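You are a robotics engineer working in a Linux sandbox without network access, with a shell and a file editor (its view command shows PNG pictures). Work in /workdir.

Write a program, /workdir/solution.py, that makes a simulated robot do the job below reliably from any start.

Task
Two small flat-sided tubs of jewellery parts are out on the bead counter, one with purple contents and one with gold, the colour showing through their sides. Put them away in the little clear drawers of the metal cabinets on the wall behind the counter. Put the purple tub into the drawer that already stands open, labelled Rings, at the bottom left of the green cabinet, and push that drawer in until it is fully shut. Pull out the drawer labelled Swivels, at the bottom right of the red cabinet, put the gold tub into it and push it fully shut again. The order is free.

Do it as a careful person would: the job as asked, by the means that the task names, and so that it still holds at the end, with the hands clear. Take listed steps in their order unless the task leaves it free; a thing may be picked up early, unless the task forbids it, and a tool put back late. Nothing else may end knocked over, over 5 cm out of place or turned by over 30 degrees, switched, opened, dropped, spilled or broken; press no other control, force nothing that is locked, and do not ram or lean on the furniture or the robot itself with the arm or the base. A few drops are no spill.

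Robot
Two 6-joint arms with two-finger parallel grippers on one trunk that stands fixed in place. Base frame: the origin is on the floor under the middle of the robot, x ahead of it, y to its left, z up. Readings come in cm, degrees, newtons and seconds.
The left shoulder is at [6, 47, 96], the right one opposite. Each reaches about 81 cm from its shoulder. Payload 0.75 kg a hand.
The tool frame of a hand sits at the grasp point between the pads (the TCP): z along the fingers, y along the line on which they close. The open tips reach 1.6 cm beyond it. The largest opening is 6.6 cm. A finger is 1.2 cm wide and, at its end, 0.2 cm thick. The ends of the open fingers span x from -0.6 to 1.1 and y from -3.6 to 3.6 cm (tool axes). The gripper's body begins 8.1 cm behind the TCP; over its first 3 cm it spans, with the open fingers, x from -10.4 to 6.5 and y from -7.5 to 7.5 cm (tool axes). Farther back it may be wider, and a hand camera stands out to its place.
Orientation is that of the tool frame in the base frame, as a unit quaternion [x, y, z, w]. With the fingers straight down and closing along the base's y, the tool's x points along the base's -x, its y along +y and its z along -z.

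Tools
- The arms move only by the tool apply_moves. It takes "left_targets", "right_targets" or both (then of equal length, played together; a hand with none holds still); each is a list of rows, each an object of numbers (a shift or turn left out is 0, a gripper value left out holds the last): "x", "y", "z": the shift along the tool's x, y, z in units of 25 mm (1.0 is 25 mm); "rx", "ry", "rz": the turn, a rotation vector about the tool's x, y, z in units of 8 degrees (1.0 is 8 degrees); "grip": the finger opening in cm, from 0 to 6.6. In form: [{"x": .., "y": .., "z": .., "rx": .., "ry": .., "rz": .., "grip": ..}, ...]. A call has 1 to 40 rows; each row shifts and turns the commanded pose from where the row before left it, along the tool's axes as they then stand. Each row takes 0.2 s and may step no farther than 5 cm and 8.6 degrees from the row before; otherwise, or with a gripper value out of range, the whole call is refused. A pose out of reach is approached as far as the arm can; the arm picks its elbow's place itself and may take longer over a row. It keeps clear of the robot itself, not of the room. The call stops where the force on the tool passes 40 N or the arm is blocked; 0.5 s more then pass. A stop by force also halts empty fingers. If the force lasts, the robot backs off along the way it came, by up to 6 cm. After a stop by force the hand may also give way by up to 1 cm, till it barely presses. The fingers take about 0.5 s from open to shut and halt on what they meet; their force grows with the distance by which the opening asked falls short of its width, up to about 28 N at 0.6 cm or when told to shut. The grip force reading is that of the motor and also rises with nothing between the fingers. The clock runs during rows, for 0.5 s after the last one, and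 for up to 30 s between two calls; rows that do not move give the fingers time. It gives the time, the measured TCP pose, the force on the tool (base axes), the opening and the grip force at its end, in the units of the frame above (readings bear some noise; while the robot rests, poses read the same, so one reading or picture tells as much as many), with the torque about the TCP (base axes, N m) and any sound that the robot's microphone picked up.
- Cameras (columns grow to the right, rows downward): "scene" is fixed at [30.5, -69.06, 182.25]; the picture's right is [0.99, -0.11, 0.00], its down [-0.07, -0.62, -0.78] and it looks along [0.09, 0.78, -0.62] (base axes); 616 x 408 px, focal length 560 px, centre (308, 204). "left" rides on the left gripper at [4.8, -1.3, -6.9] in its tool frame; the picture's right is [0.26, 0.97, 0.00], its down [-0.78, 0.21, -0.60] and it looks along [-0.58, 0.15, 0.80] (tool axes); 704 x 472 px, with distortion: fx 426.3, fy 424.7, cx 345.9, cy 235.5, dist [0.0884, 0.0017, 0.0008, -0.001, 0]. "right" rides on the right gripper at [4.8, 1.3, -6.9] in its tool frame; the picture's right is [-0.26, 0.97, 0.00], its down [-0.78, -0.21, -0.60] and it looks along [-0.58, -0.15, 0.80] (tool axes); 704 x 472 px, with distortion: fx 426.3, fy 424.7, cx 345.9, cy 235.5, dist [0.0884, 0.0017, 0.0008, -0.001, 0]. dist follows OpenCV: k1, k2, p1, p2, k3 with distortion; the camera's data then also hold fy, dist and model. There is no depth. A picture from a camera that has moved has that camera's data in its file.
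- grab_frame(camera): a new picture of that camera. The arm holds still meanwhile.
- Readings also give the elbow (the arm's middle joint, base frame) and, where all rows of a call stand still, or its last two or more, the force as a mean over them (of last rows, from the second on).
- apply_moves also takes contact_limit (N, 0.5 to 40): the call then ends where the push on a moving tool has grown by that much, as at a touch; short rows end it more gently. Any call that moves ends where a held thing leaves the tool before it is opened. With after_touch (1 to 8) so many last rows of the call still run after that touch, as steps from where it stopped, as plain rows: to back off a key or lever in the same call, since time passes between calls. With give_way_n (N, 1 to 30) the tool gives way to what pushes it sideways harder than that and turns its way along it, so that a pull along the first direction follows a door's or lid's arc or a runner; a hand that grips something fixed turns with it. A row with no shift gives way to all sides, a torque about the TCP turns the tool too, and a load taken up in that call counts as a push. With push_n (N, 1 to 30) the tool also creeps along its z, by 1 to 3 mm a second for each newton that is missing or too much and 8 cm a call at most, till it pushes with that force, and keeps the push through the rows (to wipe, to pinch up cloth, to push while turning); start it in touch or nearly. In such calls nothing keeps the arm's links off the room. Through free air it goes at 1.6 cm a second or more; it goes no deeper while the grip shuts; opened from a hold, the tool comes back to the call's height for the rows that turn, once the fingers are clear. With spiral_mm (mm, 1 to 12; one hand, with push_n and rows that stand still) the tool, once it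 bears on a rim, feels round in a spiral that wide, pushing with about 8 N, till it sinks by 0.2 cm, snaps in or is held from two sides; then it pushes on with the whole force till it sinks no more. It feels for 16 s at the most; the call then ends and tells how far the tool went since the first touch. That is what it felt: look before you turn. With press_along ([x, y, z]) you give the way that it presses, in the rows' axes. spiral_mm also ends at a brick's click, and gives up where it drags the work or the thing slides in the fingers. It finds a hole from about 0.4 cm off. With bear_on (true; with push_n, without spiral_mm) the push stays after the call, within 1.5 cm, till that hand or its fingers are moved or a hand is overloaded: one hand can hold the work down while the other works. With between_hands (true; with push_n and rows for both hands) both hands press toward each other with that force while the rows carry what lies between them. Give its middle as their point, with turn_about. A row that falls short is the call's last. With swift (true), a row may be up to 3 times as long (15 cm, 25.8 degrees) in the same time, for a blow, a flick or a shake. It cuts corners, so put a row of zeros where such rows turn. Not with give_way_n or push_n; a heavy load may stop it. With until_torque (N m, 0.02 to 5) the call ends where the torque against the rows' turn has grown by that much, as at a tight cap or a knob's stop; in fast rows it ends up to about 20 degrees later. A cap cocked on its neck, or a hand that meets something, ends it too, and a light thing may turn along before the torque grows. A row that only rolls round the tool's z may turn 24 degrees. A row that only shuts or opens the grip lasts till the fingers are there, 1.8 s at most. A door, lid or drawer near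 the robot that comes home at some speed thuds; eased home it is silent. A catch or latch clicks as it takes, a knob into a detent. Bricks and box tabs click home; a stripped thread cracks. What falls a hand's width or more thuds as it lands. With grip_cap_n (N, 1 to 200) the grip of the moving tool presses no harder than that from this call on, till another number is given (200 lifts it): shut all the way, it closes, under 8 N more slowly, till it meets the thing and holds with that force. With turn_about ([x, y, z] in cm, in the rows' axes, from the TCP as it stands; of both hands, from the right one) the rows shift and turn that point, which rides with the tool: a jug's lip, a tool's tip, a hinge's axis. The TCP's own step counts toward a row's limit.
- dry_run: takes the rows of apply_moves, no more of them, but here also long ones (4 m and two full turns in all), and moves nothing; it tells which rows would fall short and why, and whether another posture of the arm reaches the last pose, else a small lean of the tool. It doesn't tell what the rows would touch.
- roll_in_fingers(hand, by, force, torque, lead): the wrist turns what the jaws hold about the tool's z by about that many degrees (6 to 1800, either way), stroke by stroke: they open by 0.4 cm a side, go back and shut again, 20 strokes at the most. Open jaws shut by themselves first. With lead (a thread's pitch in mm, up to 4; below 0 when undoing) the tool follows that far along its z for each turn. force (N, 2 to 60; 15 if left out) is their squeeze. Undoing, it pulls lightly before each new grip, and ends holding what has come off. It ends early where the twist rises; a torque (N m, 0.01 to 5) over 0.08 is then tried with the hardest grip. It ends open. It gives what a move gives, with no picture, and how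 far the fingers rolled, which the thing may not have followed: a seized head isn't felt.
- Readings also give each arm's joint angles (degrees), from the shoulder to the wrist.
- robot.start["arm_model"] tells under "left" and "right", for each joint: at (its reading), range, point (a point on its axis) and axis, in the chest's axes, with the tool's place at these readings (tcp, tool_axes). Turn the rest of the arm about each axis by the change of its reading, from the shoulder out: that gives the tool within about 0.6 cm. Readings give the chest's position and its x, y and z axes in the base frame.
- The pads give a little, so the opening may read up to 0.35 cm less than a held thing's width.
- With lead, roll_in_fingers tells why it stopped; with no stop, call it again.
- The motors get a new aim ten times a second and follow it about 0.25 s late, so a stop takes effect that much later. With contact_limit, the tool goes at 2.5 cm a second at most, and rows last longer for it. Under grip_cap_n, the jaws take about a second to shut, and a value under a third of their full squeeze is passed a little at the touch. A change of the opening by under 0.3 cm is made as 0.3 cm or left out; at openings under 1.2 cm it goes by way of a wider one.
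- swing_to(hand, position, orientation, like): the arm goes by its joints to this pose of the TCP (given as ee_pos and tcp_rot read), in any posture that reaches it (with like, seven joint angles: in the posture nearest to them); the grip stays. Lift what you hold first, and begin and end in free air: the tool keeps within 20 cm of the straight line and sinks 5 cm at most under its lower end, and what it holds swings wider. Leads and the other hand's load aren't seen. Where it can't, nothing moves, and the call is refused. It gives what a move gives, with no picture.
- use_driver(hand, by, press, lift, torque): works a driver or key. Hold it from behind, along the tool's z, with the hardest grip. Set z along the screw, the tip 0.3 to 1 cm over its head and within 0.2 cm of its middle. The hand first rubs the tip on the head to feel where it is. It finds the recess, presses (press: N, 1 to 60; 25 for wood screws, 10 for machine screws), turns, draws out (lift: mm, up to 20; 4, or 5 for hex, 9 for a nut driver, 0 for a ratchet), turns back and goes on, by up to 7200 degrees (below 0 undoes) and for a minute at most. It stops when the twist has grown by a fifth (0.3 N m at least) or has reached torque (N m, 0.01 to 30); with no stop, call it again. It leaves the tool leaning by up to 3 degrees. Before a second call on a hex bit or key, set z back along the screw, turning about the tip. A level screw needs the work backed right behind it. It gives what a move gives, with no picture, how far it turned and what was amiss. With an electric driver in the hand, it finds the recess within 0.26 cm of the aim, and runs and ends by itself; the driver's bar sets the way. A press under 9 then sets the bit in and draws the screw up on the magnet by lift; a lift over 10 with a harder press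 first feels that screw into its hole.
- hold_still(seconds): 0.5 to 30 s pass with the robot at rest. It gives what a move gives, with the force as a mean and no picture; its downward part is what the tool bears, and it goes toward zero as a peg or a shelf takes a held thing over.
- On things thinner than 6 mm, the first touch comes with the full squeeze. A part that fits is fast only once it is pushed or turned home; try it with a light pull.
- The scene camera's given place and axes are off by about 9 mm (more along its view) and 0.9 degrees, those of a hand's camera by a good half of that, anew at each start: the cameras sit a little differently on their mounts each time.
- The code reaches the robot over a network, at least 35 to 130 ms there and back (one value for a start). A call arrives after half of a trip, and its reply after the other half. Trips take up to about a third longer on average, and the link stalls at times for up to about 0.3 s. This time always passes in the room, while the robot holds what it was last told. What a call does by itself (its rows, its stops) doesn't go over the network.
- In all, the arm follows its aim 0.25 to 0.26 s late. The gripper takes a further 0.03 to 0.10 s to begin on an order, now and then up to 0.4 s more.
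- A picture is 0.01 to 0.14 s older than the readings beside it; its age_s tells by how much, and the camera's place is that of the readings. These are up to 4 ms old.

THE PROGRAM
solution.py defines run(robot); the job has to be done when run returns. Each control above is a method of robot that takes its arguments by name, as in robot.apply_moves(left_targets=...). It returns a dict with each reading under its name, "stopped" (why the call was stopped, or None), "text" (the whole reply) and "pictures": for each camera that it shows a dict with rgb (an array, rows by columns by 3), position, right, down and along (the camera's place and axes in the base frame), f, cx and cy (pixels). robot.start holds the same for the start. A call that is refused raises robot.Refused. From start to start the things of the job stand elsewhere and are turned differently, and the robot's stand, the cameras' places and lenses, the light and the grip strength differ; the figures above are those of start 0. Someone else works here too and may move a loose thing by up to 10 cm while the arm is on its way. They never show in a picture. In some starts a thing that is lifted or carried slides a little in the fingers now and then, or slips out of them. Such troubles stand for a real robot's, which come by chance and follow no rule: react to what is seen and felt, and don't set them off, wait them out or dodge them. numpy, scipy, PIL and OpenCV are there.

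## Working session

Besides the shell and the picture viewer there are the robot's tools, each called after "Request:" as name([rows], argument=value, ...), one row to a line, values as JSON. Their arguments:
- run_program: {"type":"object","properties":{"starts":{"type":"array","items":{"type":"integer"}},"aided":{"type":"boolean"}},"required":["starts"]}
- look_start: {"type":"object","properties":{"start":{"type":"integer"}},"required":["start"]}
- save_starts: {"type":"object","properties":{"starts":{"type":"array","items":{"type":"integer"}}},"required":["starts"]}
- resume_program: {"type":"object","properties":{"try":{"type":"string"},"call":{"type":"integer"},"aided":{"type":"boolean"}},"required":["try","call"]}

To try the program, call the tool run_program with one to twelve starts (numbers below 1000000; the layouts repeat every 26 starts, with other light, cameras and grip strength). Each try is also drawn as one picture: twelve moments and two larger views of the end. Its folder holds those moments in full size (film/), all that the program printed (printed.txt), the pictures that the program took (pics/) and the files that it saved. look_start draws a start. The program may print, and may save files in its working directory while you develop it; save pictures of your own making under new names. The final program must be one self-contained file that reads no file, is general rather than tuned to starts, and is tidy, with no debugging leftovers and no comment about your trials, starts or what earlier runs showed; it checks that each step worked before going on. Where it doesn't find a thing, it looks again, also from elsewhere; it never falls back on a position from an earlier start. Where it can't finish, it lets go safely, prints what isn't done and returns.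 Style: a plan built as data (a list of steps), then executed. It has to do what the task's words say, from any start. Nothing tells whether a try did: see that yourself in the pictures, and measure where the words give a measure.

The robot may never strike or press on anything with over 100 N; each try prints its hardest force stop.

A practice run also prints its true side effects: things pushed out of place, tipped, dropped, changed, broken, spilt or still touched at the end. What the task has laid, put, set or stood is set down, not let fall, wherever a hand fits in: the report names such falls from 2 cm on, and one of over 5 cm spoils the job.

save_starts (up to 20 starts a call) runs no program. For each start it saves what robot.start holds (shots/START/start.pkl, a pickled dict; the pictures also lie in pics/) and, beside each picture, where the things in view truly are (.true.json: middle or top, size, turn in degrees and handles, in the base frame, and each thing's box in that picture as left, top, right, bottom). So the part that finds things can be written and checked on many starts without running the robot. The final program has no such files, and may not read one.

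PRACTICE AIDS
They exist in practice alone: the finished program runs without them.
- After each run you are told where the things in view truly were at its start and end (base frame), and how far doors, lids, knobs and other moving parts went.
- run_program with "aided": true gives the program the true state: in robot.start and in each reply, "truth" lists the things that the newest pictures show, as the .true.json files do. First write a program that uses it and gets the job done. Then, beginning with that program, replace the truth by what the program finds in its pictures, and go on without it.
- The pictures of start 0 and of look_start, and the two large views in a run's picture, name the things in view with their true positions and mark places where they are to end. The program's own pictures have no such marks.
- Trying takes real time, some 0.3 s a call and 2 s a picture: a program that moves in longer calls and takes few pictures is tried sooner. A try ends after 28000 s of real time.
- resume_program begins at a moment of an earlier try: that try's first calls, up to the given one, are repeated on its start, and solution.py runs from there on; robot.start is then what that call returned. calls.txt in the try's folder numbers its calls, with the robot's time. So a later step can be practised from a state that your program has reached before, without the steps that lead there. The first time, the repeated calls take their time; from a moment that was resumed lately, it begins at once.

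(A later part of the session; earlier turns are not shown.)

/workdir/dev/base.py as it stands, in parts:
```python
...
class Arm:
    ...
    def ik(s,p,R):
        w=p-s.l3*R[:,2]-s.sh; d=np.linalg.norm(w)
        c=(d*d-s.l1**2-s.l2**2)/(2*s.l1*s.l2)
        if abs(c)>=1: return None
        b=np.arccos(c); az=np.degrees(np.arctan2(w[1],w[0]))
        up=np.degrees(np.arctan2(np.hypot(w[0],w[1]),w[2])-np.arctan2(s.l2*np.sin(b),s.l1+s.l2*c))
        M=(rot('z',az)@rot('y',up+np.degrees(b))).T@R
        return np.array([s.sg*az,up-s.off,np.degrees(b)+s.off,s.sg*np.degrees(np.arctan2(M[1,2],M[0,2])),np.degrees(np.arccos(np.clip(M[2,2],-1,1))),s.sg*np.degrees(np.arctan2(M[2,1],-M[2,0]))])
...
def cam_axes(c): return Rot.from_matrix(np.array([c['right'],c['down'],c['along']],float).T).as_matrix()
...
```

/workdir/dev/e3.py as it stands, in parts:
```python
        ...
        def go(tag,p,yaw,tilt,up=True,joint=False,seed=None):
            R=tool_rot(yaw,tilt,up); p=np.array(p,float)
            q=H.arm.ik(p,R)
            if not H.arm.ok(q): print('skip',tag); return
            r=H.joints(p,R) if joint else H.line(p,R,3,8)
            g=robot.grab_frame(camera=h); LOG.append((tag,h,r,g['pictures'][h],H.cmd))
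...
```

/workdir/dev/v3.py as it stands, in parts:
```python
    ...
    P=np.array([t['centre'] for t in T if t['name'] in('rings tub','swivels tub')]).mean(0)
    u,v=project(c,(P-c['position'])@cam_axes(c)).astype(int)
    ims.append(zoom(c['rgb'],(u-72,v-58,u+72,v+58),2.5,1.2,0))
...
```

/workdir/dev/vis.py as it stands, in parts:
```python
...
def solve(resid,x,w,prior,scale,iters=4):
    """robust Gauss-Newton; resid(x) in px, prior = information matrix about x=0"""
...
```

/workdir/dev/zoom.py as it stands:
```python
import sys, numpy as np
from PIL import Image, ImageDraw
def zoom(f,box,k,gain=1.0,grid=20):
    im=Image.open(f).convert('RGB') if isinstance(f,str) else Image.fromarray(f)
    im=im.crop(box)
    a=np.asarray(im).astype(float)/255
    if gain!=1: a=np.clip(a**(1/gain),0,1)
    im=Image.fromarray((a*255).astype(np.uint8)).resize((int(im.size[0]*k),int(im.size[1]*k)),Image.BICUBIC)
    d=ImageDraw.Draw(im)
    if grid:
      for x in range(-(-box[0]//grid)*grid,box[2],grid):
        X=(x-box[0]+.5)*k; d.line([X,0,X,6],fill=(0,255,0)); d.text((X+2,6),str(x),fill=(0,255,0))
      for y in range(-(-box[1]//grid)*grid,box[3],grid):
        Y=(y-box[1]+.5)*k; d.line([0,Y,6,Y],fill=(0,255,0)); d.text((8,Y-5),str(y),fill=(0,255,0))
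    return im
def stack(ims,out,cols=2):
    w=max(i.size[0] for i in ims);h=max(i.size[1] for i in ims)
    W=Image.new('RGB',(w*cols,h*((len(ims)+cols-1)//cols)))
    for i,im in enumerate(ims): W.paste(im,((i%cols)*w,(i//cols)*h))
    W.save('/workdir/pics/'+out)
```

View /workdir/pics/m.png

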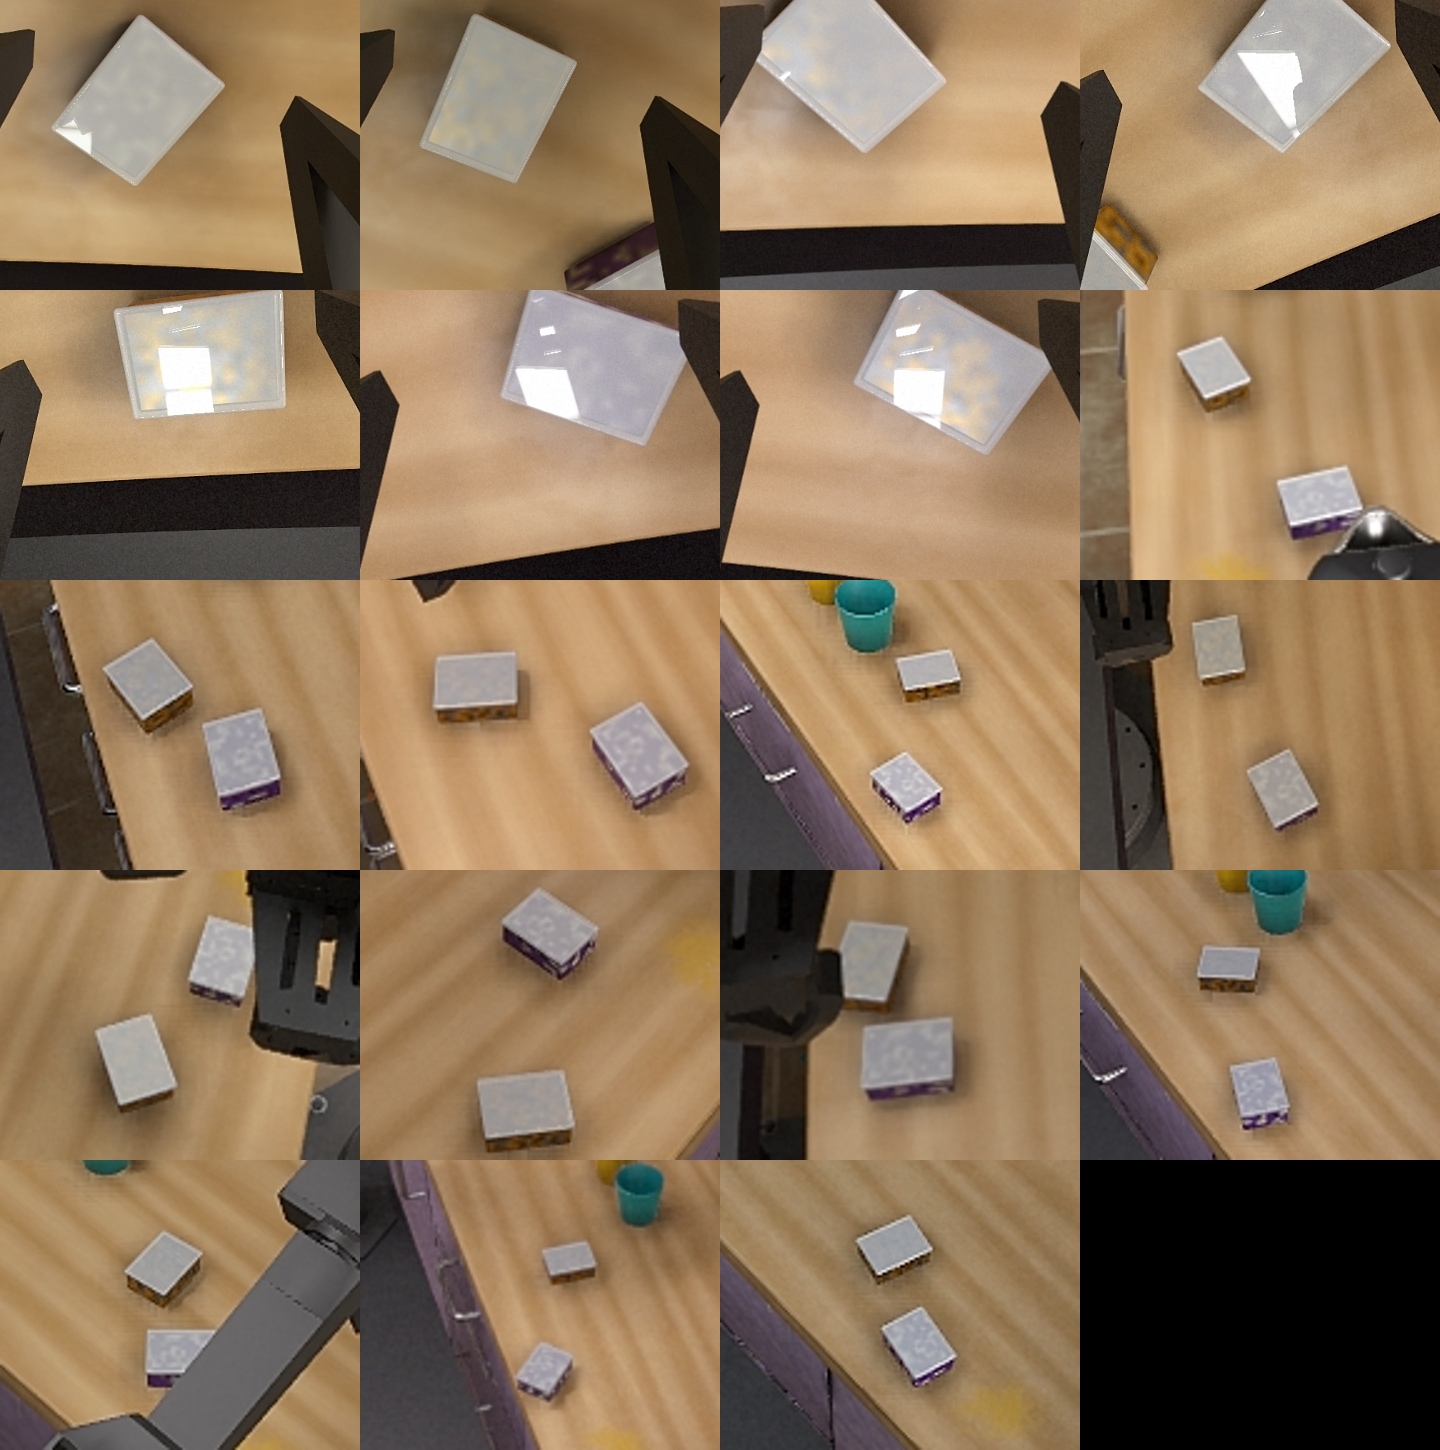

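```bash
mkdir -p /workdir/src; cd /workdir/src; cat > a_geo.py <<'E'
"""Put the purple tub into the Rings drawer and the gold tub into the Swivels drawer.

Lengths are in cm, angles in degrees, and poses are 4 x 4 matrices. The room frame has the axes of
the base frame, shifted so that the Rings drawer lies at y = 0. The arm's readings are too rough
for drawers this small, so each hand is steered by its camera, which is first located against its
own fingers and then against the cabinets.

The fingers are too thick to go down into a drawer beside a tub. A tub is therefore held at one
end, lowered with its other end down until that end is on the drawer's floor, and then let go.
"""
import itertools
from collections import namedtuple

import cv2
import numpy as np
from scipy.spatial.transform import Rotation

X, Y, Z = np.eye(3)

# The furniture, in the room frame.
COUNTER_Z, COUNTER_X = 86.0, 23.0
DRAWER_Y = {"Rings": 0.0, "Swivels": 14.0}
COLUMN_PITCH, ROW_PITCH, TRAVEL = 8.2, 6.6, 11.5
HANDLE_X, HANDLE_Z, HANDLE_HALF = 64.2, 100.2, (0.25, 1.47, 0.53)
FRONT_X, FRONT_Z, FRONT_HALF = 65.82, 101.55, (3.61, 3.05)
LABEL_Z, LABEL_HALF = 102.53, (3.11, 0.92)
FRAME_X, FRAME_Z, FRAME_SIDE = 65.97, 97.82, 4.29
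FLOOR_Z, RIM_Z, INNER_HALF, OUTER_HALF = 98.8, 104.3, 3.3, 3.5

# A tub's frame lies in the middle of its lid, with x along its length and z up.
TUB_LENGTH, TUB_WIDTH, TUB_HEIGHT = 6.3, 4.7, 2.75

# The gripper, in the tool frame. A finger's sections are (z, least x, most x, inner y, outer y).
WIDE, TIP_Z = 6.6, 1.58
FINGER = np.array([(TIP_Z, -0.03, 0.94, 0.0, 0.23), (-3.3, -1.8, 1.95, 0.46, 2.3),
                   (-4.7, -2.6, 3.1, 0.6, 2.9), (-5.5, -2.7, 3.1, 0.7, 3.0)])


class Trouble(Exception):
    """A step did not work out."""


# ---------------------------------------------------------------- geometry

def unit(vector):
    return np.asarray(vector, float) / np.linalg.norm(vector)


def turn(axis, degrees):
    i, j = {"x": (1, 2), "y": (2, 0), "z": (0, 1)}[axis]
    cos, sin = np.cos(np.radians(degrees)), np.sin(np.radians(degrees))
    matrix = np.eye(3)
    matrix[i, i], matrix[i, j], matrix[j, i], matrix[j, j] = cos, -sin, sin, cos
    return matrix


def pose(position, rotation=np.eye(3)):
    matrix = np.eye(4)
    matrix[:3, :3], matrix[:3, 3] = rotation, position
    return matrix


def pointing(position, heading, tilt, lean=0.0):
    """A tool pose whose fingers tilt from straight down toward the heading, camera on top."""
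    rotation = turn("z", heading) @ turn("x", lean) @ turn("y", -tilt) @ turn("x", 180)
    return pose(position, rotation)


def shifted(frame, shift):
    return pose(frame[:3, 3] + shift, frame[:3, :3])


def nudged(frame, change):
    """The frame shifted and turned about its own origin; change may be a stack of 6-vectors."""
    change = np.asarray(change, float)
    out = np.broadcast_to(frame, change.shape[:-1] + (4, 4)).copy()
    out[..., :3, 3] += change[..., :3]
    spin = Rotation.from_rotvec(np.radians(change[..., 3:6])).as_matrix()
    out[..., :3, :3] = spin @ frame[:3, :3]
    return out


def offset(start, end):
    """The change that nudges start into end."""
    spin = Rotation.from_matrix(end[:3, :3] @ start[:3, :3].T).as_rotvec()
    return np.r_[end[:3, 3] - start[:3, 3], np.degrees(spin)]


def distance(one, other):
    return np.linalg.norm(one[:3, 3] - other[:3, 3])


def heading_of(frame):
    return np.degrees(np.arctan2(frame[1, 0], frame[0, 0]))


def placed(frame, points):
    return points @ frame[:3, :3].T + frame[:3, 3]


def spread(*sigmas):
    return np.diag(np.square(sigmas))


def finger_corners(opening, side, sections):
    return np.array([(x, side * (opening / 2 + y), z) for z, x0, x1, y0, y1 in sections
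                     for x in (x0, x1) for y in (y0, y1)])


TUB_CORNERS = np.array(list(itertools.product(
    (-TUB_LENGTH / 2, TUB_LENGTH / 2), (-TUB_WIDTH / 2, TUB_WIDTH / 2), (-TUB_HEIGHT, 0.0))))

E
cat > b_vis.py <<'E'

# ---------------------------------------------------------------- edge models

# An edge sample: a cue falls off across it toward "out". It shows when just one of its two
# faces is turned to the eye. Samples that "slide" move with the drawer that is being measured.
BLUE, RED, REDNESS, GREENNESS = range(4)
EDGE = np.dtype([("point", float, 3), ("along", float, 3), ("out", float, 3),
                 ("faces", float, (2, 3)), ("cue", int), ("slides", float)])


def edge(middle, half, out, cue, step, faces=None):
    count = max(1, int(2 * np.linalg.norm(half) / step))
    samples = np.zeros(count, EDGE)
    samples["point"] = middle + np.outer((np.arange(count) + 0.5) / count * 1.7 - 0.85, half)
    samples["along"], samples["out"], samples["cue"] = unit(half), unit(out), cue
    samples["faces"] = (X, -X) if faces is None else faces
    return samples


def rectangle(middle, a, b, cue, step, sign=1):
    sides = ((a, b), (b, a), (-a, b), (-b, a))
    return np.concatenate([edge(middle + out, half, sign * out, cue, step) for out, half in sides])


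def outline(middle, half, cue, step):
    parts = []
    for k, si, sj in itertools.product(range(3), (-1, 1), (-1, 1)):
        along, a, b = np.roll(np.diag(half), -k, axis=0) * np.array([[1], [si], [sj]])
        parts.append(edge(middle + a + b, along, unit(a) + unit(b), cue, step, (a, b)))
    return np.concatenate(parts)


def drawer_face(y, rise, step):
    label = rectangle(np.array([FRONT_X, y, LABEL_Z + rise]),
                      LABEL_HALF[0] * Y, LABEL_HALF[1] * Z, RED, 0.5)
    handle = outline(np.array([HANDLE_X, y, HANDLE_Z + rise]), HANDLE_HALF, BLUE, step)
    return np.concatenate([label, handle])


def drawer_gap(y, rise, cue):
    return rectangle(np.array([FRONT_X, y, FRONT_Z + rise]),
                     FRONT_HALF[0] * Y, FRONT_HALF[1] * Z, cue, 0.7, sign=-1)


def fixed_edges():
    """The two cabinets, without the two drawers of the job."""
    parts = []
    for y, way, cue in ((DRAWER_Y["Rings"], -1, GREENNESS), (DRAWER_Y["Swivels"], 1, REDNESS)):
        half = 2.5 * COLUMN_PITCH + FRAME_SIDE
        foot = np.array([FRAME_X, y + 2.5 * way * COLUMN_PITCH, FRAME_Z])
        parts.append(edge(foot, half * Y, -Z, cue, 0.5))
        for side in (-Y, Y):
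            parts.append(edge(foot + half * side + 20 * Z, 20 * Z, side, cue, 0.7, (-X, side)))
        for column, row in list(itertools.product(range(6), range(6)))[1:]:
            place = y + column * way * COLUMN_PITCH, row * ROW_PITCH
            parts += [drawer_face(*place, 0.4), drawer_gap(*place, cue)]
    return np.concatenate(parts)


FIXED_EDGES = fixed_edges()
LID_EDGES = rectangle(np.zeros(3), TUB_LENGTH / 2 * X, TUB_WIDTH / 2 * Y, BLUE, 0.25)


def drawer_edges(name, out):
    y = DRAWER_Y[name]
    parts = [drawer_face(y, 0, 0.25)]
    if out < 1:
        parts.append(drawer_gap(y, 0, REDNESS if name == "Swivels" else GREENNESS))
    else:
        half = (out / 2 - 0.3, OUTER_HALF, (RIM_Z - FLOOR_Z) / 2 + 0.1)
        body = outline(np.array([FRONT_X + out / 2, y, RIM_Z - half[2]]), half, BLUE, 0.5)
        parts.append(body[body["along"][:, 0] != 0])
        parts.append(outline(np.array([FRONT_X + 0.08, y, FRONT_Z]), (0.08, *FRONT_HALF), BLUE, 0.5))
    samples = np.concatenate(parts)
    samples["point"] -= out * X
    return samples


def drawer_box(name, out, margin=0.0):
    middle = np.array([FRONT_X - out / 2, DRAWER_Y[name], FRONT_Z])
    half = np.array([out / 2, *FRONT_HALF]) + margin
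    return middle - half, middle + half


def behind(eye, points, low, high):
    """Which points a box hides from the eye."""
    ray = points - eye + 1e-9
    near, far = np.sort([(low - eye) / ray, (high - eye) / ray], axis=0)
    enter, leave = near.max(axis=1), far.min(axis=1)
    return (enter < leave) & (enter < 1) & (leave > 0)


def cabinet_edges(eye, outs, measured=None):
    parts = {name: drawer_edges(name, out) for name, out in outs.items()}
    if measured:
        parts[measured]["slides"] = 1
    parts["fixed"] = FIXED_EDGES
    for (name, out), other in itertools.product(outs.items(), parts):
        if out > 1 and other != name:
            parts[other] = parts[other][~behind(eye, parts[other]["point"], *drawer_box(name, out))]
    return np.concatenate(list(parts.values()))


def finger_edges(opening):
    """The silhouettes of both fingers near their tips, as their own camera sees them."""
    _, x0, x1, _, thickness = FINGER[0]
    parts = []
    for side in (-1, 1):
        mirror = np.array([1, side, 1])
        for start, run, out, step in (((x1, thickness), (0.58, 1.18, -2.8), (1, 1, 1), 0.22),
                                      ((x0, 0), (-1.48, 0.4, -4.2), (-1, -1, 0), 0.32),
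                                      ((x0 + 0.1, 0), (x1 - x0 - 0.2, 0, 0), (0, -1, 1), 0.09)):
            half = np.array(run) / 2
            middle = np.array([start[0], start[1] + opening / 2, TIP_Z]) + half
            parts.append(edge(middle * mirror, half * mirror, -mirror * out, RED, step))
    return np.concatenate(parts)


# ---------------------------------------------------------------- pictures

Fit = namedtuple("Fit", "change covariance count share")


def camera_pose(picture):
    axes = np.array([picture["right"], picture["down"], picture["along"]], float).T
    return pose(picture["position"], Rotation.from_matrix(axes).as_matrix())


class View:
    """One picture, and the fitting of edge models to it."""

    def __init__(self, picture):
        self.picture = picture
        self.rgb = cv2.GaussianBlur(np.asarray(picture["rgb"], np.float32), (0, 0), 0.8)
        self.size = np.array(self.rgb.shape[1::-1])
        self.free = np.ones(self.rgb.shape[:2], np.uint8)
        red, green, blue = cv2.split(self.rgb)
        tint = 2 * (red - 2 * green + blue) / (red + green + blue + 40)
        self.cues = [np.log(blue + 15), 1.5 * np.log(red + 15),
                     np.maximum(tint, 0), np.maximum(-tint, 0)]
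        self.camera = camera_pose(picture)

    def pixels(self, points, camera):
        """Where points appear; camera may be a stack of poses."""
        local = (points - camera[..., None, :3, 3]) @ camera[..., :3, :3]
        depth = np.maximum(local[..., 2], 1e-3)
        x, y = np.clip(local[..., 0] / depth, -3, 3), np.clip(local[..., 1] / depth, -3, 3)
        lens, r2 = self.picture, x * x + y * y
        k1, k2, p1, p2, _ = lens.get("dist", np.zeros(5))
        gain = 1 + r2 * (k1 + r2 * k2)
        u = x * gain + 2 * p1 * x * y + p2 * (r2 + 2 * x * x)
        v = y * gain + 2 * p2 * x * y + p1 * (r2 + 2 * y * y)
        return np.stack([lens["cx"] + lens["f"] * u, lens["cy"] + lens.get("fy", lens["f"]) * v], -1)

    def hide(self, corners, camera):
        """Leave out the part of the picture that a convex body covers."""
        pairs = np.array(list(itertools.combinations(corners, 2)))
        points = np.linspace(pairs[:, 0], pairs[:, 1], 12).reshape(-1, 3)
        hull = cv2.convexHull(self.pixels(points, camera).astype(np.int32))
        cv2.fillPoly(self.free, [hull], 0)
        cv2.polylines(self.free, [hull], True, 0, 9)

    def sees(self, pixels):
        u, v = np.moveaxis(np.clip(pixels, 0, self.size - 1).astype(int), -1, 0)
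        return ((pixels > 3) & (pixels < self.size - 4)).all(axis=-1) & (self.free[v, u] > 0)

    @staticmethod
    def sample(image, pixels):
        return cv2.remap(image, pixels.astype(np.float32), None, cv2.INTER_LINEAR,
                         borderMode=cv2.BORDER_REPLICATE)

    def project(self, edges, camera_of, change):
        points = edges["point"]
        if change.shape[-1] > 6:
            points = points - (change[..., 6, None] * edges["slides"])[..., None] * X
        return self.pixels(points, camera_of(change))

    def normals(self, edges, camera):
        at = self.pixels(edges["point"], camera)
        along, out = (self.pixels(edges["point"] + 0.01 * edges[key], camera) - at
                      for key in ("along", "out"))
        normal = along[:, ::-1] * (-1, 1) / (np.linalg.norm(along, axis=1, keepdims=True) + 1e-12)
        return normal * np.where((normal * out).sum(axis=1, keepdims=True) < 0, -1, 1)

    def edge_map(self, cue, angle, blur, contrast):
        """Half-size picture of how well each place passes for an edge facing this way."""
        small = cv2.pyrDown(self.cues[cue])
        du, dv = (cv2.Sobel(small, cv2.CV_32F, *order, scale=-0.125) for order in ((1, 0), (0, 1)))
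        cos, sin = float(np.cos(angle)), float(np.sin(angle))
        slope = np.maximum(du * cos + dv * sin - 1.5 * np.abs(dv * cos - du * sin), 0)
        free = self.free[::2, ::2]
        strength = cv2.dilate(free * slope / (slope + contrast), np.ones((3, 3)))
        near, far = (cv2.GaussianBlur(strength, (0, 0), sigma) for sigma in (blur, 2 * blur + 3))
        return np.pad(((near - 0.7 * far) * free)[1:-1, 1:-1], 1)

    def search(self, edges, camera_of, prior, contrast, tries, keep=4):
        """The most promising changes, from random draws that narrow round the best ones."""
        random = np.random.default_rng(0)
        root = np.linalg.cholesky(prior).T
        draws = 1.3 * random.standard_normal((tries, len(prior)))
        draws[0] = 0
        edges = edges[self.sees(self.project(edges, camera_of, draws[:40] @ root)).any(axis=0)]
        edges = random.permutation(edges)[:350]
        normal = self.normals(edges, camera_of(np.zeros(len(prior))))
        sector = np.round(np.arctan2(normal[:, 1], normal[:, 0]) / np.pi * 10).astype(int) % 20
        kinds, kind = np.unique(20 * edges["cue"] + sector, return_inverse=True)
        if len(edges) < 10:
            return [draws[0]]

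        def scores(draws, maps):
            at = np.clip(self.project(edges, camera_of, draws @ root), 0, self.size - 1) // 2
            at = at.astype(int)
            return maps[kind, at[..., 1], at[..., 0]].sum(axis=1)

        for blur, steps in ((3.0, (0.4, 0.25, 0.15)), (1.2, (0.15, 0.1, 0.05))):
            maps = np.array([self.edge_map(k // 20, k % 20 * np.pi / 10, blur, contrast) for k in kinds])
            draws = draws[np.argsort(-scores(draws, maps))[:24]]
            for step in steps:
                brood = draws[:, None] + step * random.standard_normal((len(draws), 40, len(prior)))
                brood[:, 0] = draws
                score = scores(brood.reshape(-1, len(prior)), maps).reshape(len(draws), -1)
                draws = brood[np.arange(len(draws)), score.argmax(axis=1)]
        return draws[np.argsort(-score.max(axis=1))[:keep]] @ root

    def match(self, edges, pixels, normal, reach, contrast):
        """The nearest fitting edge across each sample, and a weight for it."""
        steps = np.arange(-reach - 1, reach + 1.01, 0.5)
        line = pixels[:, None] + steps[:, None] * normal[:, None]
        profile = np.choose(edges["cue"][:, None], [self.sample(cue, line) for cue in self.cues])
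        fall, steps = profile[:, :-2] - profile[:, 2:], steps[2:-2]
        before, here, after = fall[:, :-2], fall[:, 1:-1], fall[:, 2:]
        peak = np.where((here >= before) & (here > after), np.maximum(here, 0), 0)
        best = (peak / (peak + contrast) * np.exp(-0.5 * (steps / reach) ** 2)).argmax(axis=1)
        before, here, after, peak = (a[np.arange(len(best)), best] for a in (before, here, after, peak))
        fine = np.clip(0.25 * (before - after) / (before - 2 * here + after - 1e-9), -0.5, 0.5)
        found = pixels + (steps[best] + fine)[:, None] * normal
        return found, np.clip(1.25 * peak / contrast - 0.25, 0, 1) * self.sees(found)

    def refine(self, edges, camera_of, prior, change, contrast, reaches=(8, 5, 3, 2)):
        """Robust least squares on the distances between the samples and the picture's edges."""
        stiffness = np.linalg.inv(prior)
        probes = np.vstack([np.zeros(len(change)), 1e-3 * np.eye(len(change))])
        for reach in reaches:
            pixels = self.project(edges, camera_of, change)
            shown = self.sees(pixels)
            if shown.sum() < 10:
                return Fit(change, prior, 0, 0.0)
            normal = self.normals(edges[shown], camera_of(change))
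            found, weight = self.match(edges[shown], pixels[shown], normal, reach, contrast)
            for _ in range(4):
                gaps = ((self.project(edges[shown], camera_of, change + probes) - found) * normal).sum(-1)
                gap, slope = gaps[0], 1e3 * (gaps[1:] - gaps[0])
                trust = weight / (1 + (2 * gap / reach) ** 2) ** 2 / reach ** 2
                hessian = (slope * trust) @ slope.T + stiffness
                change = change - np.linalg.solve(hessian, slope @ (trust * gap) + stiffness @ change)
        good = (np.abs(gap) < 1.3) & (weight > 0.2)
        return Fit(change, np.linalg.inv(hessian), int(good.sum()), good.mean())

    def fit(self, edges, camera_of, prior, contrast=0.06, tries=1500):
        """The change that lays a model on the picture; camera_of(change) is in the model's frame."""
        eye = camera_of(np.zeros(len(prior)))[:3, 3]
        facing = np.einsum("nij,nj->ni", edges["faces"], eye - edges["point"]) > 0
        edges = edges[facing[:, 0] != facing[:, 1]]
        starts = self.search(edges, camera_of, prior, contrast, tries)
        fits = [self.refine(edges, camera_of, prior, start, contrast) for start in starts]
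        return max(fits, key=lambda fit: fit.count * fit.share)

    def fit_lid(self, guess, prior, camera):
        """A tub's pose near a guess, with the quality of the fit."""
        fit = self.fit(LID_EDGES, lambda change: np.linalg.inv(nudged(guess, change)) @ camera,
                       prior, contrast=0.1, tries=800)
        return nudged(guess, fit.change), fit

    def purpleness(self, tub):
        """Above 0 for purple sides, below 0 for gold ones; None if no side shows."""
        local = np.linalg.inv(tub) @ self.camera
        below = LID_EDGES["point"] - 0.55 * TUB_HEIGHT * Z
        pixels = self.pixels(below, local)
        normal = self.normals(LID_EDGES, local)
        clear = ((pixels - self.pixels(LID_EDGES["point"], local)) * normal).sum(axis=1) > 2.5
        pixels = pixels[clear & self.sees(pixels)]
        if len(pixels) < 8:
            return None
        red, green, blue = self.sample(self.rgb, pixels[None])[0].T
        return float(np.median((blue - green) / (red + green + blue + 15)))

    def tubs(self):
        """The tubs that stand on the counter, as (pose, fit, purpleness)."""
        cell, lid_z = 0.25, COUNTER_Z + TUB_HEIGHT
        xs, ys = np.meshgrid(np.arange(COUNTER_X - 5, FRAME_X + 2, cell), np.arange(-30, 44, cell))
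        pixels = self.pixels(np.stack([xs, ys, np.full_like(xs, lid_z)], -1), self.camera)
        shown = self.sees(pixels).astype(np.float32)
        red, _, blue = cv2.split(self.sample(self.rgb, pixels))
        radius = cell * np.hypot(*np.mgrid[-20:21, -20:21])
        disc, ring = np.float32(radius < 2.2), np.float32((radius > 3.9) & (radius < 5))

        def mean(image, area):
            return cv2.filter2D(image * shown, -1, area) / (cv2.filter2D(shown, -1, area) + 1e-3)

        pale = np.log(blue + 15) - np.maximum(np.log((red + 15) / (blue + 15)), 0)
        stands_out = (mean(pale, disc) - mean(pale, ring)) * (mean(blue, disc) > 0.7 * mean(red, disc))
        stands_out *= (cv2.filter2D(shown, -1, disc) > 0.6 * disc.sum()) & (xs > COUNTER_X)
        found = []
        for _ in range(6):
            at = np.unravel_index(stands_out.argmax(), xs.shape)
            if stands_out[at] < 0.25:
                break
            stands_out[np.hypot(xs - xs[at], ys - ys[at]) < 4] = 0
            guesses = [pose((xs[at], ys[at], lid_z), turn("z", heading)) for heading in (0, 60, 120)]
            prior = spread(0.5, 0.5, 0.6, 1, 1, 15)
            tub, fit = max((self.fit_lid(guess, prior, self.camera) for guess in guesses),
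                           key=lambda result: result[1].count)
            if fit.share > 0.6 and fit.count > 0.45 * len(LID_EDGES) and all(distance(tub, other[0]) > 4 for other in found):
                found.append((tub, fit, self.purpleness(tub)))
        return found

E
cd ../dev; cat > lib.py <<'E'
import pickle,time,json,glob,sys
from zoom import *
for f in sorted(glob.glob('/workdir/src/[a-w]_*.py')): exec(compile(open(f).read(),f,'exec'))
np.set_printoptions(precision=2,suppress=True,linewidth=170)
def truth(n):
    out={}
    for f in glob.glob(f'/workdir/shots/{n}/pics/*.true.json'):
        T=json.load(open(f)); T=T if isinstance(T,list) else T['things']
        out.update({t['name']:t for t in T})
    return out
def start(n): return pickle.load(open(f'/workdir/shots/{n}/start.pkl','rb'))
def overlay(v,pts,gain=1.4,col=(0,255,0),im=None):
    if im is None:
        im=((np.asarray(v.picture['rgb'])/255.)**(1/gain)*255).astype(np.uint8); im[v.free==0]=im[v.free==0]*.7
    for p in pts[v.sees(pts)]: cv2.circle(im,tuple((p*16).astype(int).tolist()),14,col,-1,cv2.LINE_AA,4)
    return im
def shown(edges,cam):
    f=np.einsum("nij,nj->ni",edges["faces"],cam[:3,3]-edges["point"])>0
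    return edges[f[:,0]!=f[:,1]]
E
cat > t2.py <<'E'
from lib import *
for n in range(26):
    S=start(n); T=truth(n); yr=T['rings drawer']['centre'][1]
    t0=time.time(); v=View(S['pictures']['scene']); outs={'Rings':11.5,'Swivels':0}
    res=[]
    for y in range(-45,46,15):
        cam=shifted(v.camera,-y*Y)
        f=v.fit(cabinet_edges(cam[:3,3],outs),lambda c:nudged(cam,c),spread(1.2,6,.6,.6,.6,.6))
        res.append((f.count,round(f.share,2),y-f.change[1],nudged(cam,f.change),f))
    res.sort(key=lambda r:-r[0]); b=res[0]; second=[r for r in res if abs(r[2]-b[2])>4]
    t1=time.time(); v.camera=b[3]
    print(n,'dy %.1f'%(b[2]-yr),b[0],b[1],second[0][:2],'t %.1f'%(t1-t0),end=' | ')
    for tub,f,p in v.tubs():
        P=tub[:3,3]+[0,yr,-1.35]; nm=min((k for k in('rings tub','swivels tub') if k in T),key=lambda k:np.linalg.norm(P-T[k]['centre']))
        print(nm[0],(P-T[nm]['centre']).round(1),'%.0f'%((heading_of(tub)-T[nm]['yaw'])%180-90),f.count,'%.2f'%f.share,p and round(p,2),end=' | ')
    print('%.1f'%(time.time()-t1))
E
time python t2.py
```

```text
0 dy -0.5 2960 0.47 (2297, np.float64(0.37)) t 5.6 | s [-0.  -0.5  0.1] -0 86 1.00 -0.19 | s [ 5.2 21.4  0.1] 65 68 0.79 0.0 | r [-0.  -0.4  0.2] -0 86 1.00 0.11 | s [ 4.7 13.8  0.1] -9 58 0.67 -0.11 | 1.4
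1 dy 0.3 4591 0.83 (3967, np.float64(0.64)) t 5.5 | s [13.1 17.5 -0. ] 76 63 0.73 0.0 | s [ 0.  -0.2 -0.1] 0 86 1.00 -0.2 | r [-0.  -0.3  0.1] -0 86 1.00 0.06 | s [11.3 10.8 -0.1] 71 57 0.66 -0.1 | r [28.1  8.  -0. ] -14 52 0.60 -0.11 | 1.5
2 dy 0.6 4110 0.78 (3706, np.float64(0.61)) t 6.0 | s [-0.2 -0.3  0.1] -0 86 1.00 -0.19 | r [-0.4 -0.3  0.3] -1 85 0.99 0.03 | s [15.   7.3 -0.3] -78 53 0.62 -0.03 | s [10.8  2.2 -0.1] 56 58 0.67 -0.08 | r [34.6  5.6  0.5] -57 57 0.66 -0.11 | 1.8
3 dy 0.2 4001 0.82 (3501, np.float64(0.62)) t 5.6 | r [-0.1 -0.3  0.2] -1 86 1.00 -0.01 | s [-0.  -0.1 -0.2] 2 86 1.00 -0.17 | 1.5
4 dy 1.1 4841 0.76 (4191, np.float64(0.67)) t 5.5 | s [-0.  -0.1 -0.1] 2 86 1.00 -0.21 | s [-0.4 15.2 -0.3] 10 66 0.77 0.0 | r [-0.1 -0.5  0.2] -2 86 1.00 0.06 | s [-2.2  8.7 -0. ] 77 57 0.66 -0.12 | s [24.2 -8.2  0.1] 70 58 0.67 -0.11 | 1.5
5 dy 0.6 4833 0.74 (4058, np.float64(0.62)) t 4.9 | s [-0.1  0.   0. ] -1 86 1.00 -0.15 | r [-0.1  0.1  0.1] 1 86 1.00 None | 1.5
6 dy 0.3 3094 0.56 (2899, np.float64(0.48)) t 5.5 | r [ 0.1 -0.2  0.1] -0 86 1.00 None | s [ 0.1 -0.1 -0.2] -0 86 1.00 -0.18 | 1.6
7 dy 0.4 3206 0.71 (2863, np.float64(0.52)) t 4.6 | s [-0.  -0.1 -0.2] 1 86 1.00 -0.14 | r [ 0.  -0.1 -0.1] -0 86 1.00 None | 1.3
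8 dy -0.0 3383 0.72 (2778, np.float64(0.51)) t 4.8 | s [-0.   0.2  0.1] -1 86 1.00 -0.15 | r [-0.   0.3  0.1] -1 80 0.93 -0.05 | 1.4
9 dy 0.5 3606 0.81 (2967, np.float64(0.6)) t 4.8 | r [-0.3  0.4  0.3] -1 86 1.00 0.01 | s [-0.1  0.2 -0. ] 0 86 1.00 -0.18 | 1.4
10 dy -1.6 3670 0.81 (2915, np.float64(0.69)) t 5.0 | r [-0.2  0.2  0.1] -1 86 1.00 0.0 | s [-0.   0.1 -0.1] -0 86 1.00 None | r [33.5 -0.5 -0.1] 48 61 0.71 -0.12 | 2.2
11 dy -0.3 3077 0.66 (2788, np.float64(0.56)) t 5.6 | s [ 0.1 -0.1 -0.1] 1 70 0.81 -0.16 | s [21.8 12.2 -0.1] 43 54 0.63 -0.01 | r [ 0.1 -0.3  0.2] 0 86 1.00 0.04 | 2.0
12 dy 0.9 5240 0.8 (4425, np.float64(0.7)) t 5.8 | s [-0.1 -0.2 -0.1] -2 86 1.00 -0.18 | s [12.1 10.3 -0.1] 32 64 0.74 0.03 | r [-0.2 -0.5  0.3] 0 84 0.98 0.06 | 1.5
13 dy 0.1 3869 0.76 (3343, np.float64(0.6)) t 5.2 | s [ 4.2 18.2 -0. ] -61 59 0.69 0.0 | s [-0.  -0.1 -0.1] 0 86 1.00 -0.2 | r [-0.  -0.2  0. ] 0 86 1.00 -0.0 | 1.5
14 dy -0.0 5027 0.78 (4059, np.float64(0.63)) t 6.2 | s [-0.2 -0.2  0. ] -0 86 1.00 -0.16 | s [10.8 19.7 -0.3] -59 68 0.79 -0.0 | s [ 6.3 14.5 -0.2] -59 59 0.69 -0.11 | 1.7
15 dy 1.5 3982 0.66 (3733, np.float64(0.59)) t 4.9 | s [ 0.1 -0.1 -0.2] -2 86 1.00 -0.21 | r [ 0.1 -0.2 -0. ] -1 86 1.00 0.09 | s [ 5.9 19.7  0. ] -29 60 0.70 0.03 | 1.4
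16 dy -0.5 4496 0.7 (3373, np.float64(0.53)) t 6.3 | s [ 0.1 -0.1 -0.1] 0 83 0.97 -0.17 | s [15.4 12.6  0.1] -53 54 0.63 0.01 | r [-0.  -0.3  0.1] 3 85 0.99 -0.02 | s [25.6 -5.2 -0. ] 72 56 0.65 -0.11 | s [12.1  6.2 -0. ] -53 61 0.71 -0.09 | 1.5
17 dy 0.9 3292 0.74 (2475, np.float64(0.46)) t 5.1 | r [-0.   0.2  0. ] 0 86 1.00 -0.09 | s [-0.   0.2  0. ] 1 86 1.00 -0.15 | 1.3
18 dy 0.1 4221 0.69 (3690, np.float64(0.63)) t 5.6 | r [-0.1 -0.3  0.2] -1 86 1.00 0.06 | s [-0.  -0.2 -0.1] 1 86 1.00 -0.16 | s [14.8 20.  -0.3] -38 57 0.66 0.02 | 1.6
19 dy -1.2 4555 0.73 (3796, np.float64(0.6)) t 5.0 | s [ 8.1 22.5  0.1] -67 56 0.65 -0.04 | s [-0.2 -0.3  0.1] -0 84 0.98 -0.22 | r [-0.3 -0.5  0.4] -0 86 1.00 -0.01 | 1.4
20 dy 1.1 4448 0.68 (3786, np.float64(0.58)) t 5.4 | s [-0.2  0.3 -0. ] -0 86 1.00 -0.14 | r [-0.2  0.2 -0. ] 2 86 1.00 0.01 | s [ 4.6 16.1  0.3] 55 60 0.70 -0.11 | 1.5
21 dy -0.7 3743 0.81 (3067, np.float64(0.6)) t 4.9 | r [-0.2  0.2  0.1] -1 86 1.00 0.03 | s [-0.   0.1 -0.2] -0 86 1.00 -0.2 | 1.3
22 dy -0.6 3826 0.8 (3384, np.float64(0.67)) t 5.0 | s [-0.   0.1 -0.2] -1 86 1.00 -0.2 | r [-0.1  0.3  0.1] 0 86 1.00 -0.04 | s [13.7 20.8 -0.3] 73 41 0.91 None | 1.6
23 dy 0.8 3337 0.73 (2648, np.float64(0.63)) t 6.2 | r [-0.1  0.2  0.2] -1 86 1.00 0.0 | s [-0.1  0.1  0. ] -0 86 1.00 None | 1.5
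24 dy 0.1 4095 0.78 (3400, np.float64(0.7)) t 5.3 | s [-0.   0.1 -0.1] -0 86 1.00 -0.18 | r [-0.   0.2 -0.1] 1 86 1.00 0.07 | 1.5
25 dy -0.5 5152 0.8 (4475, np.float64(0.74)) t 6.1 | s [-0.1  0.1 -0.1] -1 86 1.00 -0.15 | r [-0.3  0.4  0.3] -1 86 1.00 0.0 | 1.6
real	3m1.530s
user	2m56.560s
sys	0m16.708s
```

```bash
cd /workdir/src; python - <<'E'
s=open('b_vis.py').read()
s=s.replace('''        self.camera = camera_pose(picture)

''','''        self.camera = camera_pose(picture)
        self.maps = {}

''')
s=s.replace('''        cv2.polylines(self.free, [hull], True, 0, 9)
''','''        cv2.polylines(self.free, [hull], True, 0, 9)
        self.maps.clear()
''')
s=s.replace('''    def edge_map(self, cue, angle, blur, contrast):
        """Half-size picture of how well each place passes for an edge facing this way."""
        small = cv2.pyrDown(self.cues[cue])
''','''    def edge_map(self, kind, blur, contrast):
        """Half-size picture of how well each place passes for an edge of this cue and sector."""
        if (kind, blur, contrast) in self.maps:
            return self.maps[kind, blur, contrast]
        small, angle = cv2.pyrDown(self.cues[kind // 20]), kind % 20 * np.pi / 10
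''')
s=s.replace('''        return np.pad(((near - 0.7 * far) * free)[1:-1, 1:-1], 1)
''','''        self.maps[kind, blur, contrast] = np.pad(((near - 0.7 * far) * free)[1:-1, 1:-1], 1)
        return self.maps[kind, blur, contrast]
''')
s=s.replace('self.edge_map(k // 20, k % 20 * np.pi / 10, blur, contrast)','self.edge_map(k, blur, contrast)')
i=s.index('    def purpleness'); j=s.index('    def tubs')
s=s[:i]+'''    def is_pale(self, tub):
        """Whether the lid's area is nearly colourless, as a frosted lid is."""
        inside = np.concatenate([scale * LID_EDGES["point"] for scale in (0.3, 0.6, 0.85)])
        pixels = self.pixels(placed(tub, inside), self.camera)
        if self.sees(pixels).sum() < 30:
            return False
        colours = self.sample(self.rgb, pixels[None, self.sees(pixels)])[0]
        low, high = colours.min(axis=1), colours.max(axis=1)
        return ((high < 1.6 * low) & (low > 0.55 * np.median(low))).mean() > 0.85

    def side_colour(self, tub):
        """What shows through a tub's sides: "purple", "gold", or None if they are not in view."""
        camera = np.linalg.inv(tub) @ self.camera
        pixels = self.pixels(LID_EDGES["point"] - 0.6 * TUB_HEIGHT * Z, camera)
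        past_lid = (pixels - self.pixels(LID_EDGES["point"], camera)) * self.normals(LID_EDGES, camera)
        pixels = pixels[(past_lid.sum(axis=1) > 2.5) & self.sees(pixels)]
        if len(pixels) < 8:
            return None
        red, green, blue = self.sample(self.rgb, pixels[None])[0].T
        total = red + green + blue + 15
        return np.median((red - 2 * green + blue) / total), np.median((blue - green) / total)

'''+s[j:]
s=s.replace('''            if fit.share > 0.6 and fit.count > 0.45 * len(LID_EDGES) and all(distance(tub, other[0]) > 4 for other in found):
                found.append((tub, fit, self.purpleness(tub)))''','''            new = all(distance(tub, other[0]) > 4 for other in found)
            if new and fit.share > 0.75 and fit.count > 0.5 * len(LID_EDGES) and self.is_pale(tub):
                found.append((tub, fit, self.side_colour(tub)))''')
open('b_vis.py','w').write(s)
E
cd ../dev; cat > t2.py <<'E'
from lib import *
from multiprocessing import Pool
cv2.setNumThreads(1)
def one(n):
    S=start(n); T=truth(n); yr=T['rings drawer']['centre'][1]
    t0=time.time(); v=View(S['pictures']['scene']); outs={'Rings':11.5,'Swivels':0}
    cam=shifted(v.camera,-yr*Y)
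    f=v.fit(cabinet_edges(cam[:3,3],outs),lambda c:nudged(cam,c),spread(1.2,1.2,.6,.6,.6,.6))
    v.camera=nudged(cam,f.change); o=f'{n}: '
    for tub,f,p in v.tubs():
        P=tub[:3,3]+[0,yr,-1.35]; nm=min((k for k in('rings tub','swivels tub') if k in T),key=lambda k:np.linalg.norm(P-T[k]['centre']))
        o+=f"{nm[0] if np.linalg.norm(P-T[nm]['centre'])<1.5 else 'FALSE'} {f.count} {p and np.round(p,2)} "
    return o
print(' | '.join(Pool(2).map(one,range(26))))
E
OMP_NUM_THREADS=1 python t2.py
```

```text
0: s 69 [-0.02 -0.2 ] r 86 [0.22 0.09]  | 1: s 86 [ 0.   -0.19] r 86 [0.15 0.03]  | 2: s 86 [ 0.01 -0.18] r 84 [ 0.09 -0.03]  | 3: r 85 [ 0.09 -0.04] s 86 [ 0.02 -0.16]  | 4: s 86 [-0.  -0.2] r 86 [0.15 0.03]  | 5: s 86 [-0.01 -0.15] r 86 None  | 6: r 86 None s 86 [ 0.   -0.17]  | 7: s 86 [ 0.03 -0.13] r 86 None  | 8: s 86 [-0.   -0.14] r 79 [ 0.05 -0.06]  | 9: r 86 [ 0.13 -0.01] s 86 [ 0.   -0.17]  | 10: r 86 [ 0.15 -0.01] s 86 None  | 11: s 70 [ 0.01 -0.13] r 86 [0.15 0.02]  | 12: s 86 [ 0.   -0.17] r 84 [0.15 0.05]  | 13: s 86 [ 0.01 -0.19] r 86 [ 0.11 -0.02]  | 14: s 86 [-0.01 -0.16]  | 15: s 86 [-0.03 -0.19] r 86 [0.15 0.06]  | 16: s 83 [ 0.04 -0.17] r 86 [ 0.07 -0.03]  | 17: r 86 [ 0.06 -0.08] s 86 [ 0.02 -0.14]  | 18: r 86 [0.13 0.03] s 86 [-0.02 -0.15]  | 19: s 84 [-0.   -0.21] r 86 [ 0.07 -0.02]  | 20: s 86 [-0.   -0.13] r 86 [ 0.07 -0.01]  | 21: r 86 [0.13 0.02] s 86 [ 0.   -0.18]  | 22: s 86 [ 0.01 -0.19] r 86 [ 0.09 -0.05]  | 23: r 86 [ 0.07 -0.01] s 86 [ 0.01 -0.1 ]  | 24: s 86 [-0.   -0.17] r 86 [0.18 0.05]  | 25: s 86 [-0.01 -0.14] r 86 [ 0.12 -0.02] 
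```

```bash
cd /workdir/dev; cat > k2.py <<'E'
from base import *
np.set_printoptions(precision=1,suppress=True,linewidth=170)
for run in ('008_start5','008_start6'):
    L,S=pickle.load(open(f'/workdir/runs/{run}/log.pkl','rb')); h=L[0][1]
    arm=Arm(S['arm_model'][h],np.array(S['chest position'])); qp=None
    for tag,h,r,c,cmd in L:
        qc=arm.ik(*cmd); p,R=pose(r,h); q=arm.ik(p,R)
        m=cam_axes(c); 
        print('%-12s'%tag[-12:],'lag',q-qc,'moved',np.sign(qc-qp).astype(int) if qp is not None else '', (p-cmd[0]).round(2),'cam',(R.T@(c['position']-p)).round(2).tolist()); qp=qc
print(r['text'])
E
python k2.py
```

```text
down         lag [-0.1 -0.6  0.8  0.1 -0.2 -0.1] moved  [-0.1  0.2  0. ] cam [4.28, -1.16, -6.3]
survey       lag [-0.1  1.2 -0.2 -0.1  0.3  0.7] moved [ 1 -1  1 -1 -1 -1] [ 0.4 -0.2 -0.6] cam [4.33, -1.15, -6.35]
survey2      lag [-0.1 -0.5 -0.4  0.9  0.3 -0.7] moved [ 1  1  1 -1 -1  1] [0.  0.3 0.6] cam [4.3, -1.14, -6.32]
rhover       lag [ 0.  -0.4  0.8 -0.6 -0.3  0.5] moved [ 1  1 -1  1  1 -1] [-0.1  0.1 -0.1] cam [4.31, -1.13, -6.3]
rhover2      lag [ 0.3 -0.1  0.2 -0.3  0.   0.1] moved [-1  1 -1  1  1 -1] [-0.1 -0.1 -0. ] cam [4.29, -1.17, -6.29]
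shover       lag [ 0.2  1.9 -0.6  0.2  0.4  0.2] moved [-1 -1  1 -1 -1  1] [ 0.4 -0.5 -1.2] cam [4.27, -1.19, -6.34]
shover2      lag [ 0.1 -0.2  0.4 -0.1 -0.1  0. ] moved [-1  1 -1  1  1 -1] [-0.2 -0.1 -0. ] cam [4.26, -1.15, -6.31]
handle       lag [ 0.1 -0.2 -0.9  2.1  0.2 -1.7] moved [-1  1  1 -1 -1  1] [ 0.1 -0.1  0.6] cam [4.28, -1.12, -6.31]
back         lag [-0.4  1.7  0.6 -0.6 -0.7  0.6] moved [ 1 -1  1  1  1 -1] [ 0.5 -0.1 -1.7] cam [4.32, -1.11, -6.32]
up           lag [-0.2  1.1 -0.1 -0.4 -0.7  0.1] moved [ 1 -1  1  1  1 -1] [ 0.5 -0.3 -0.4] cam [4.26, -1.18, -6.35]
ings tubhigh lag [-0.1 -0.5  0.8 -0.5 -0.4  0.4] moved [ 1  1 -1  1  1 -1] [0.1 0.3 0. ] cam [4.25, -1.11, -6.29]
rings tublow lag [ 0.1 -0.3 -0.5 -0.4  0.3  0.3] moved [-1  1  1  1 -1 -1] [ 0.1 -0.1  0.5] cam [4.21, -1.1, -6.25]
ings tublow2 lag [ 0.1 -0.4 -0.5 -0.1  0.4 -0.1] moved [ 0  1  1 -1 -1  1] [ 0.1 -0.1  0.6] cam [4.22, -1.13, -6.29]
vels tubhigh lag [ 0.3  1.9 -0.6  0.4  0.2 -0.2] moved [-1 -1 -1 -1  1  1] [ 0.2 -0.6 -1.1] cam [4.25, -1.21, -6.31]
ivels tublow lag [ 0.3 -0.3 -0.4 -0.5  0.1  0.4] moved [-1  1  1  1 -1 -1] [ 0.1 -0.1  0.5] cam [4.18, -1.16, -6.25]
vels tublow2 lag [ 0.2 -0.3 -0.6 -0.1  0.3  0.1] moved [ 0  1  1 -1 -1  1] [ 0.2 -0.2  0.5] cam [4.23, -1.16, -6.31]
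down         lag [-0.1 -0.6  1.2  0.2  0.1 -0.1] moved  [-0.4 -0.2 -0.2] cam [4.78, 1.38, -6.89]
survey       lag [-0.   1.  -0.4  0.6  0.2  0.2] moved [ 1 -1  1 -1 -1 -1] [ 0.3  0.2 -0.4] cam [4.7, 1.22, -6.94]
survey2      lag [-0.4 -0.3 -0.5  0.1 -0.4  0. ] moved [ 1  1  1 -1 -1  1] [ 0.1 -0.2  0.5] cam [4.73, 1.18, -6.97]
rhover       lag [ 0.3 -0.6  0.8 -0.7 -0.   0.4] moved [-1  1 -1  1 -1 -1] [-0.3  0.  -0.1] cam [4.72, 1.26, -6.88]
rhover2      lag [ 0.3 -0.4  0.5 -0.1 -0.   0. ] moved [-1  1 -1  1  1 -1] [-0.3  0.1 -0.1] cam [4.69, 1.24, -6.87]
shover       lag [-0.4 -0.2  0.4  0.7 -0.6 -0.8] moved [ 1  1 -1 -1  1  1] [ 0.  -0.2 -0.2] cam [4.73, 1.16, -6.93]
shover2      lag [ 0.  -0.2  0.5  0.1 -0.1  0. ] moved [-1  1 -1  1  1 -1] [-0.2 -0.  -0.2] cam [4.69, 1.2, -6.91]
up           lag [-0.2  1.2 -0.7  0.3 -0.4 -0.2] moved [-1 -1  1  1  1 -1] [ 0.5  0.4 -0.2] cam [4.69, 1.26, -6.97]
ings tubhigh lag [ 0.  -0.4 -0.4 -0.1 -0.5 -0.5] moved [-1  1  1  1  1  1] [0.2 0.1 0.6] cam [4.68, 1.24, -6.88]
rings tublow lag [ 0.  -0.5 -0.7  0.1  0.6 -0.4] moved [-1  1  1  1 -1 -1] [0.1 0.1 0.6] cam [4.72, 1.24, -6.83]
ings tublow2 lag [-0.2 -0.5 -0.8  0.6  0.6 -0.7] moved [-1  1  1 -1 -1  1] [0.2 0.1 0.6] cam [4.7, 1.2, -6.83]
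vels tubhigh lag [-0.2 -0.7  0.8  0.1  0.3 -0.1] moved [ 1 -1 -1 -1  1  1] [-0.2 -0.5 -0.1] cam [4.73, 1.16, -6.91]
ivels tublow lag [ 0.1 -0.5 -0.2 -0.6  0.1  0.2] moved [-1  1  1  1 -1 -1] [ 0.1 -0.   0.4] cam [4.73, 1.21, -6.87]
vels tublow2 lag [-0.  -0.2 -0.3 -0.4  0.1  0.1] moved [ 0  1  1 -1 -1  1] [0.2 0.1 0.3] cam [4.7, 1.19, -6.88]
t: 28.9
left_ee_pos: [29.98, 47.08, 115.8]
left_tcp_rot: [-0.002, 1.0, 0.0, -0.004]
left_wrist_force: [-0.7, -1.1, -0.9]
left_ft_torque: [0.03, -0.05, 0.05]
left_opening: 6.6
left_grip_force: 0.0
left_joint angles: [-0.2, -19.3, 0.0, 90.8, 0.0, 109.0, -0.1]
left_elbow: [1.7, 47.0, 126.29]
right_ee_pos: [32.29, -19.13, 92.72]
right_tcp_rot: [0.988, 0.076, 0.135, -0.011]
right_wrist_force: [1.5, 1.1, 6.2]
right_ft_torque: [-0.27, 0.26, -0.09]
right_opening: 6.6
right_grip_force: 0.2
right_joint angles: [52.2, 3.0, 0.0, 114.1, -13.5, 52.1, -129.4]
right_elbow: [10.61, -41.1, 125.61]
right joints allow a turn about the tool's z of: [300.0, -40.0]
chest position: [-0.01, 0.02, 96.0]
chest axes: [[1.0, 0.0, 0.0], [0.0, 1.0, 0.0], [0.0, 0.0, 1.0]]
```

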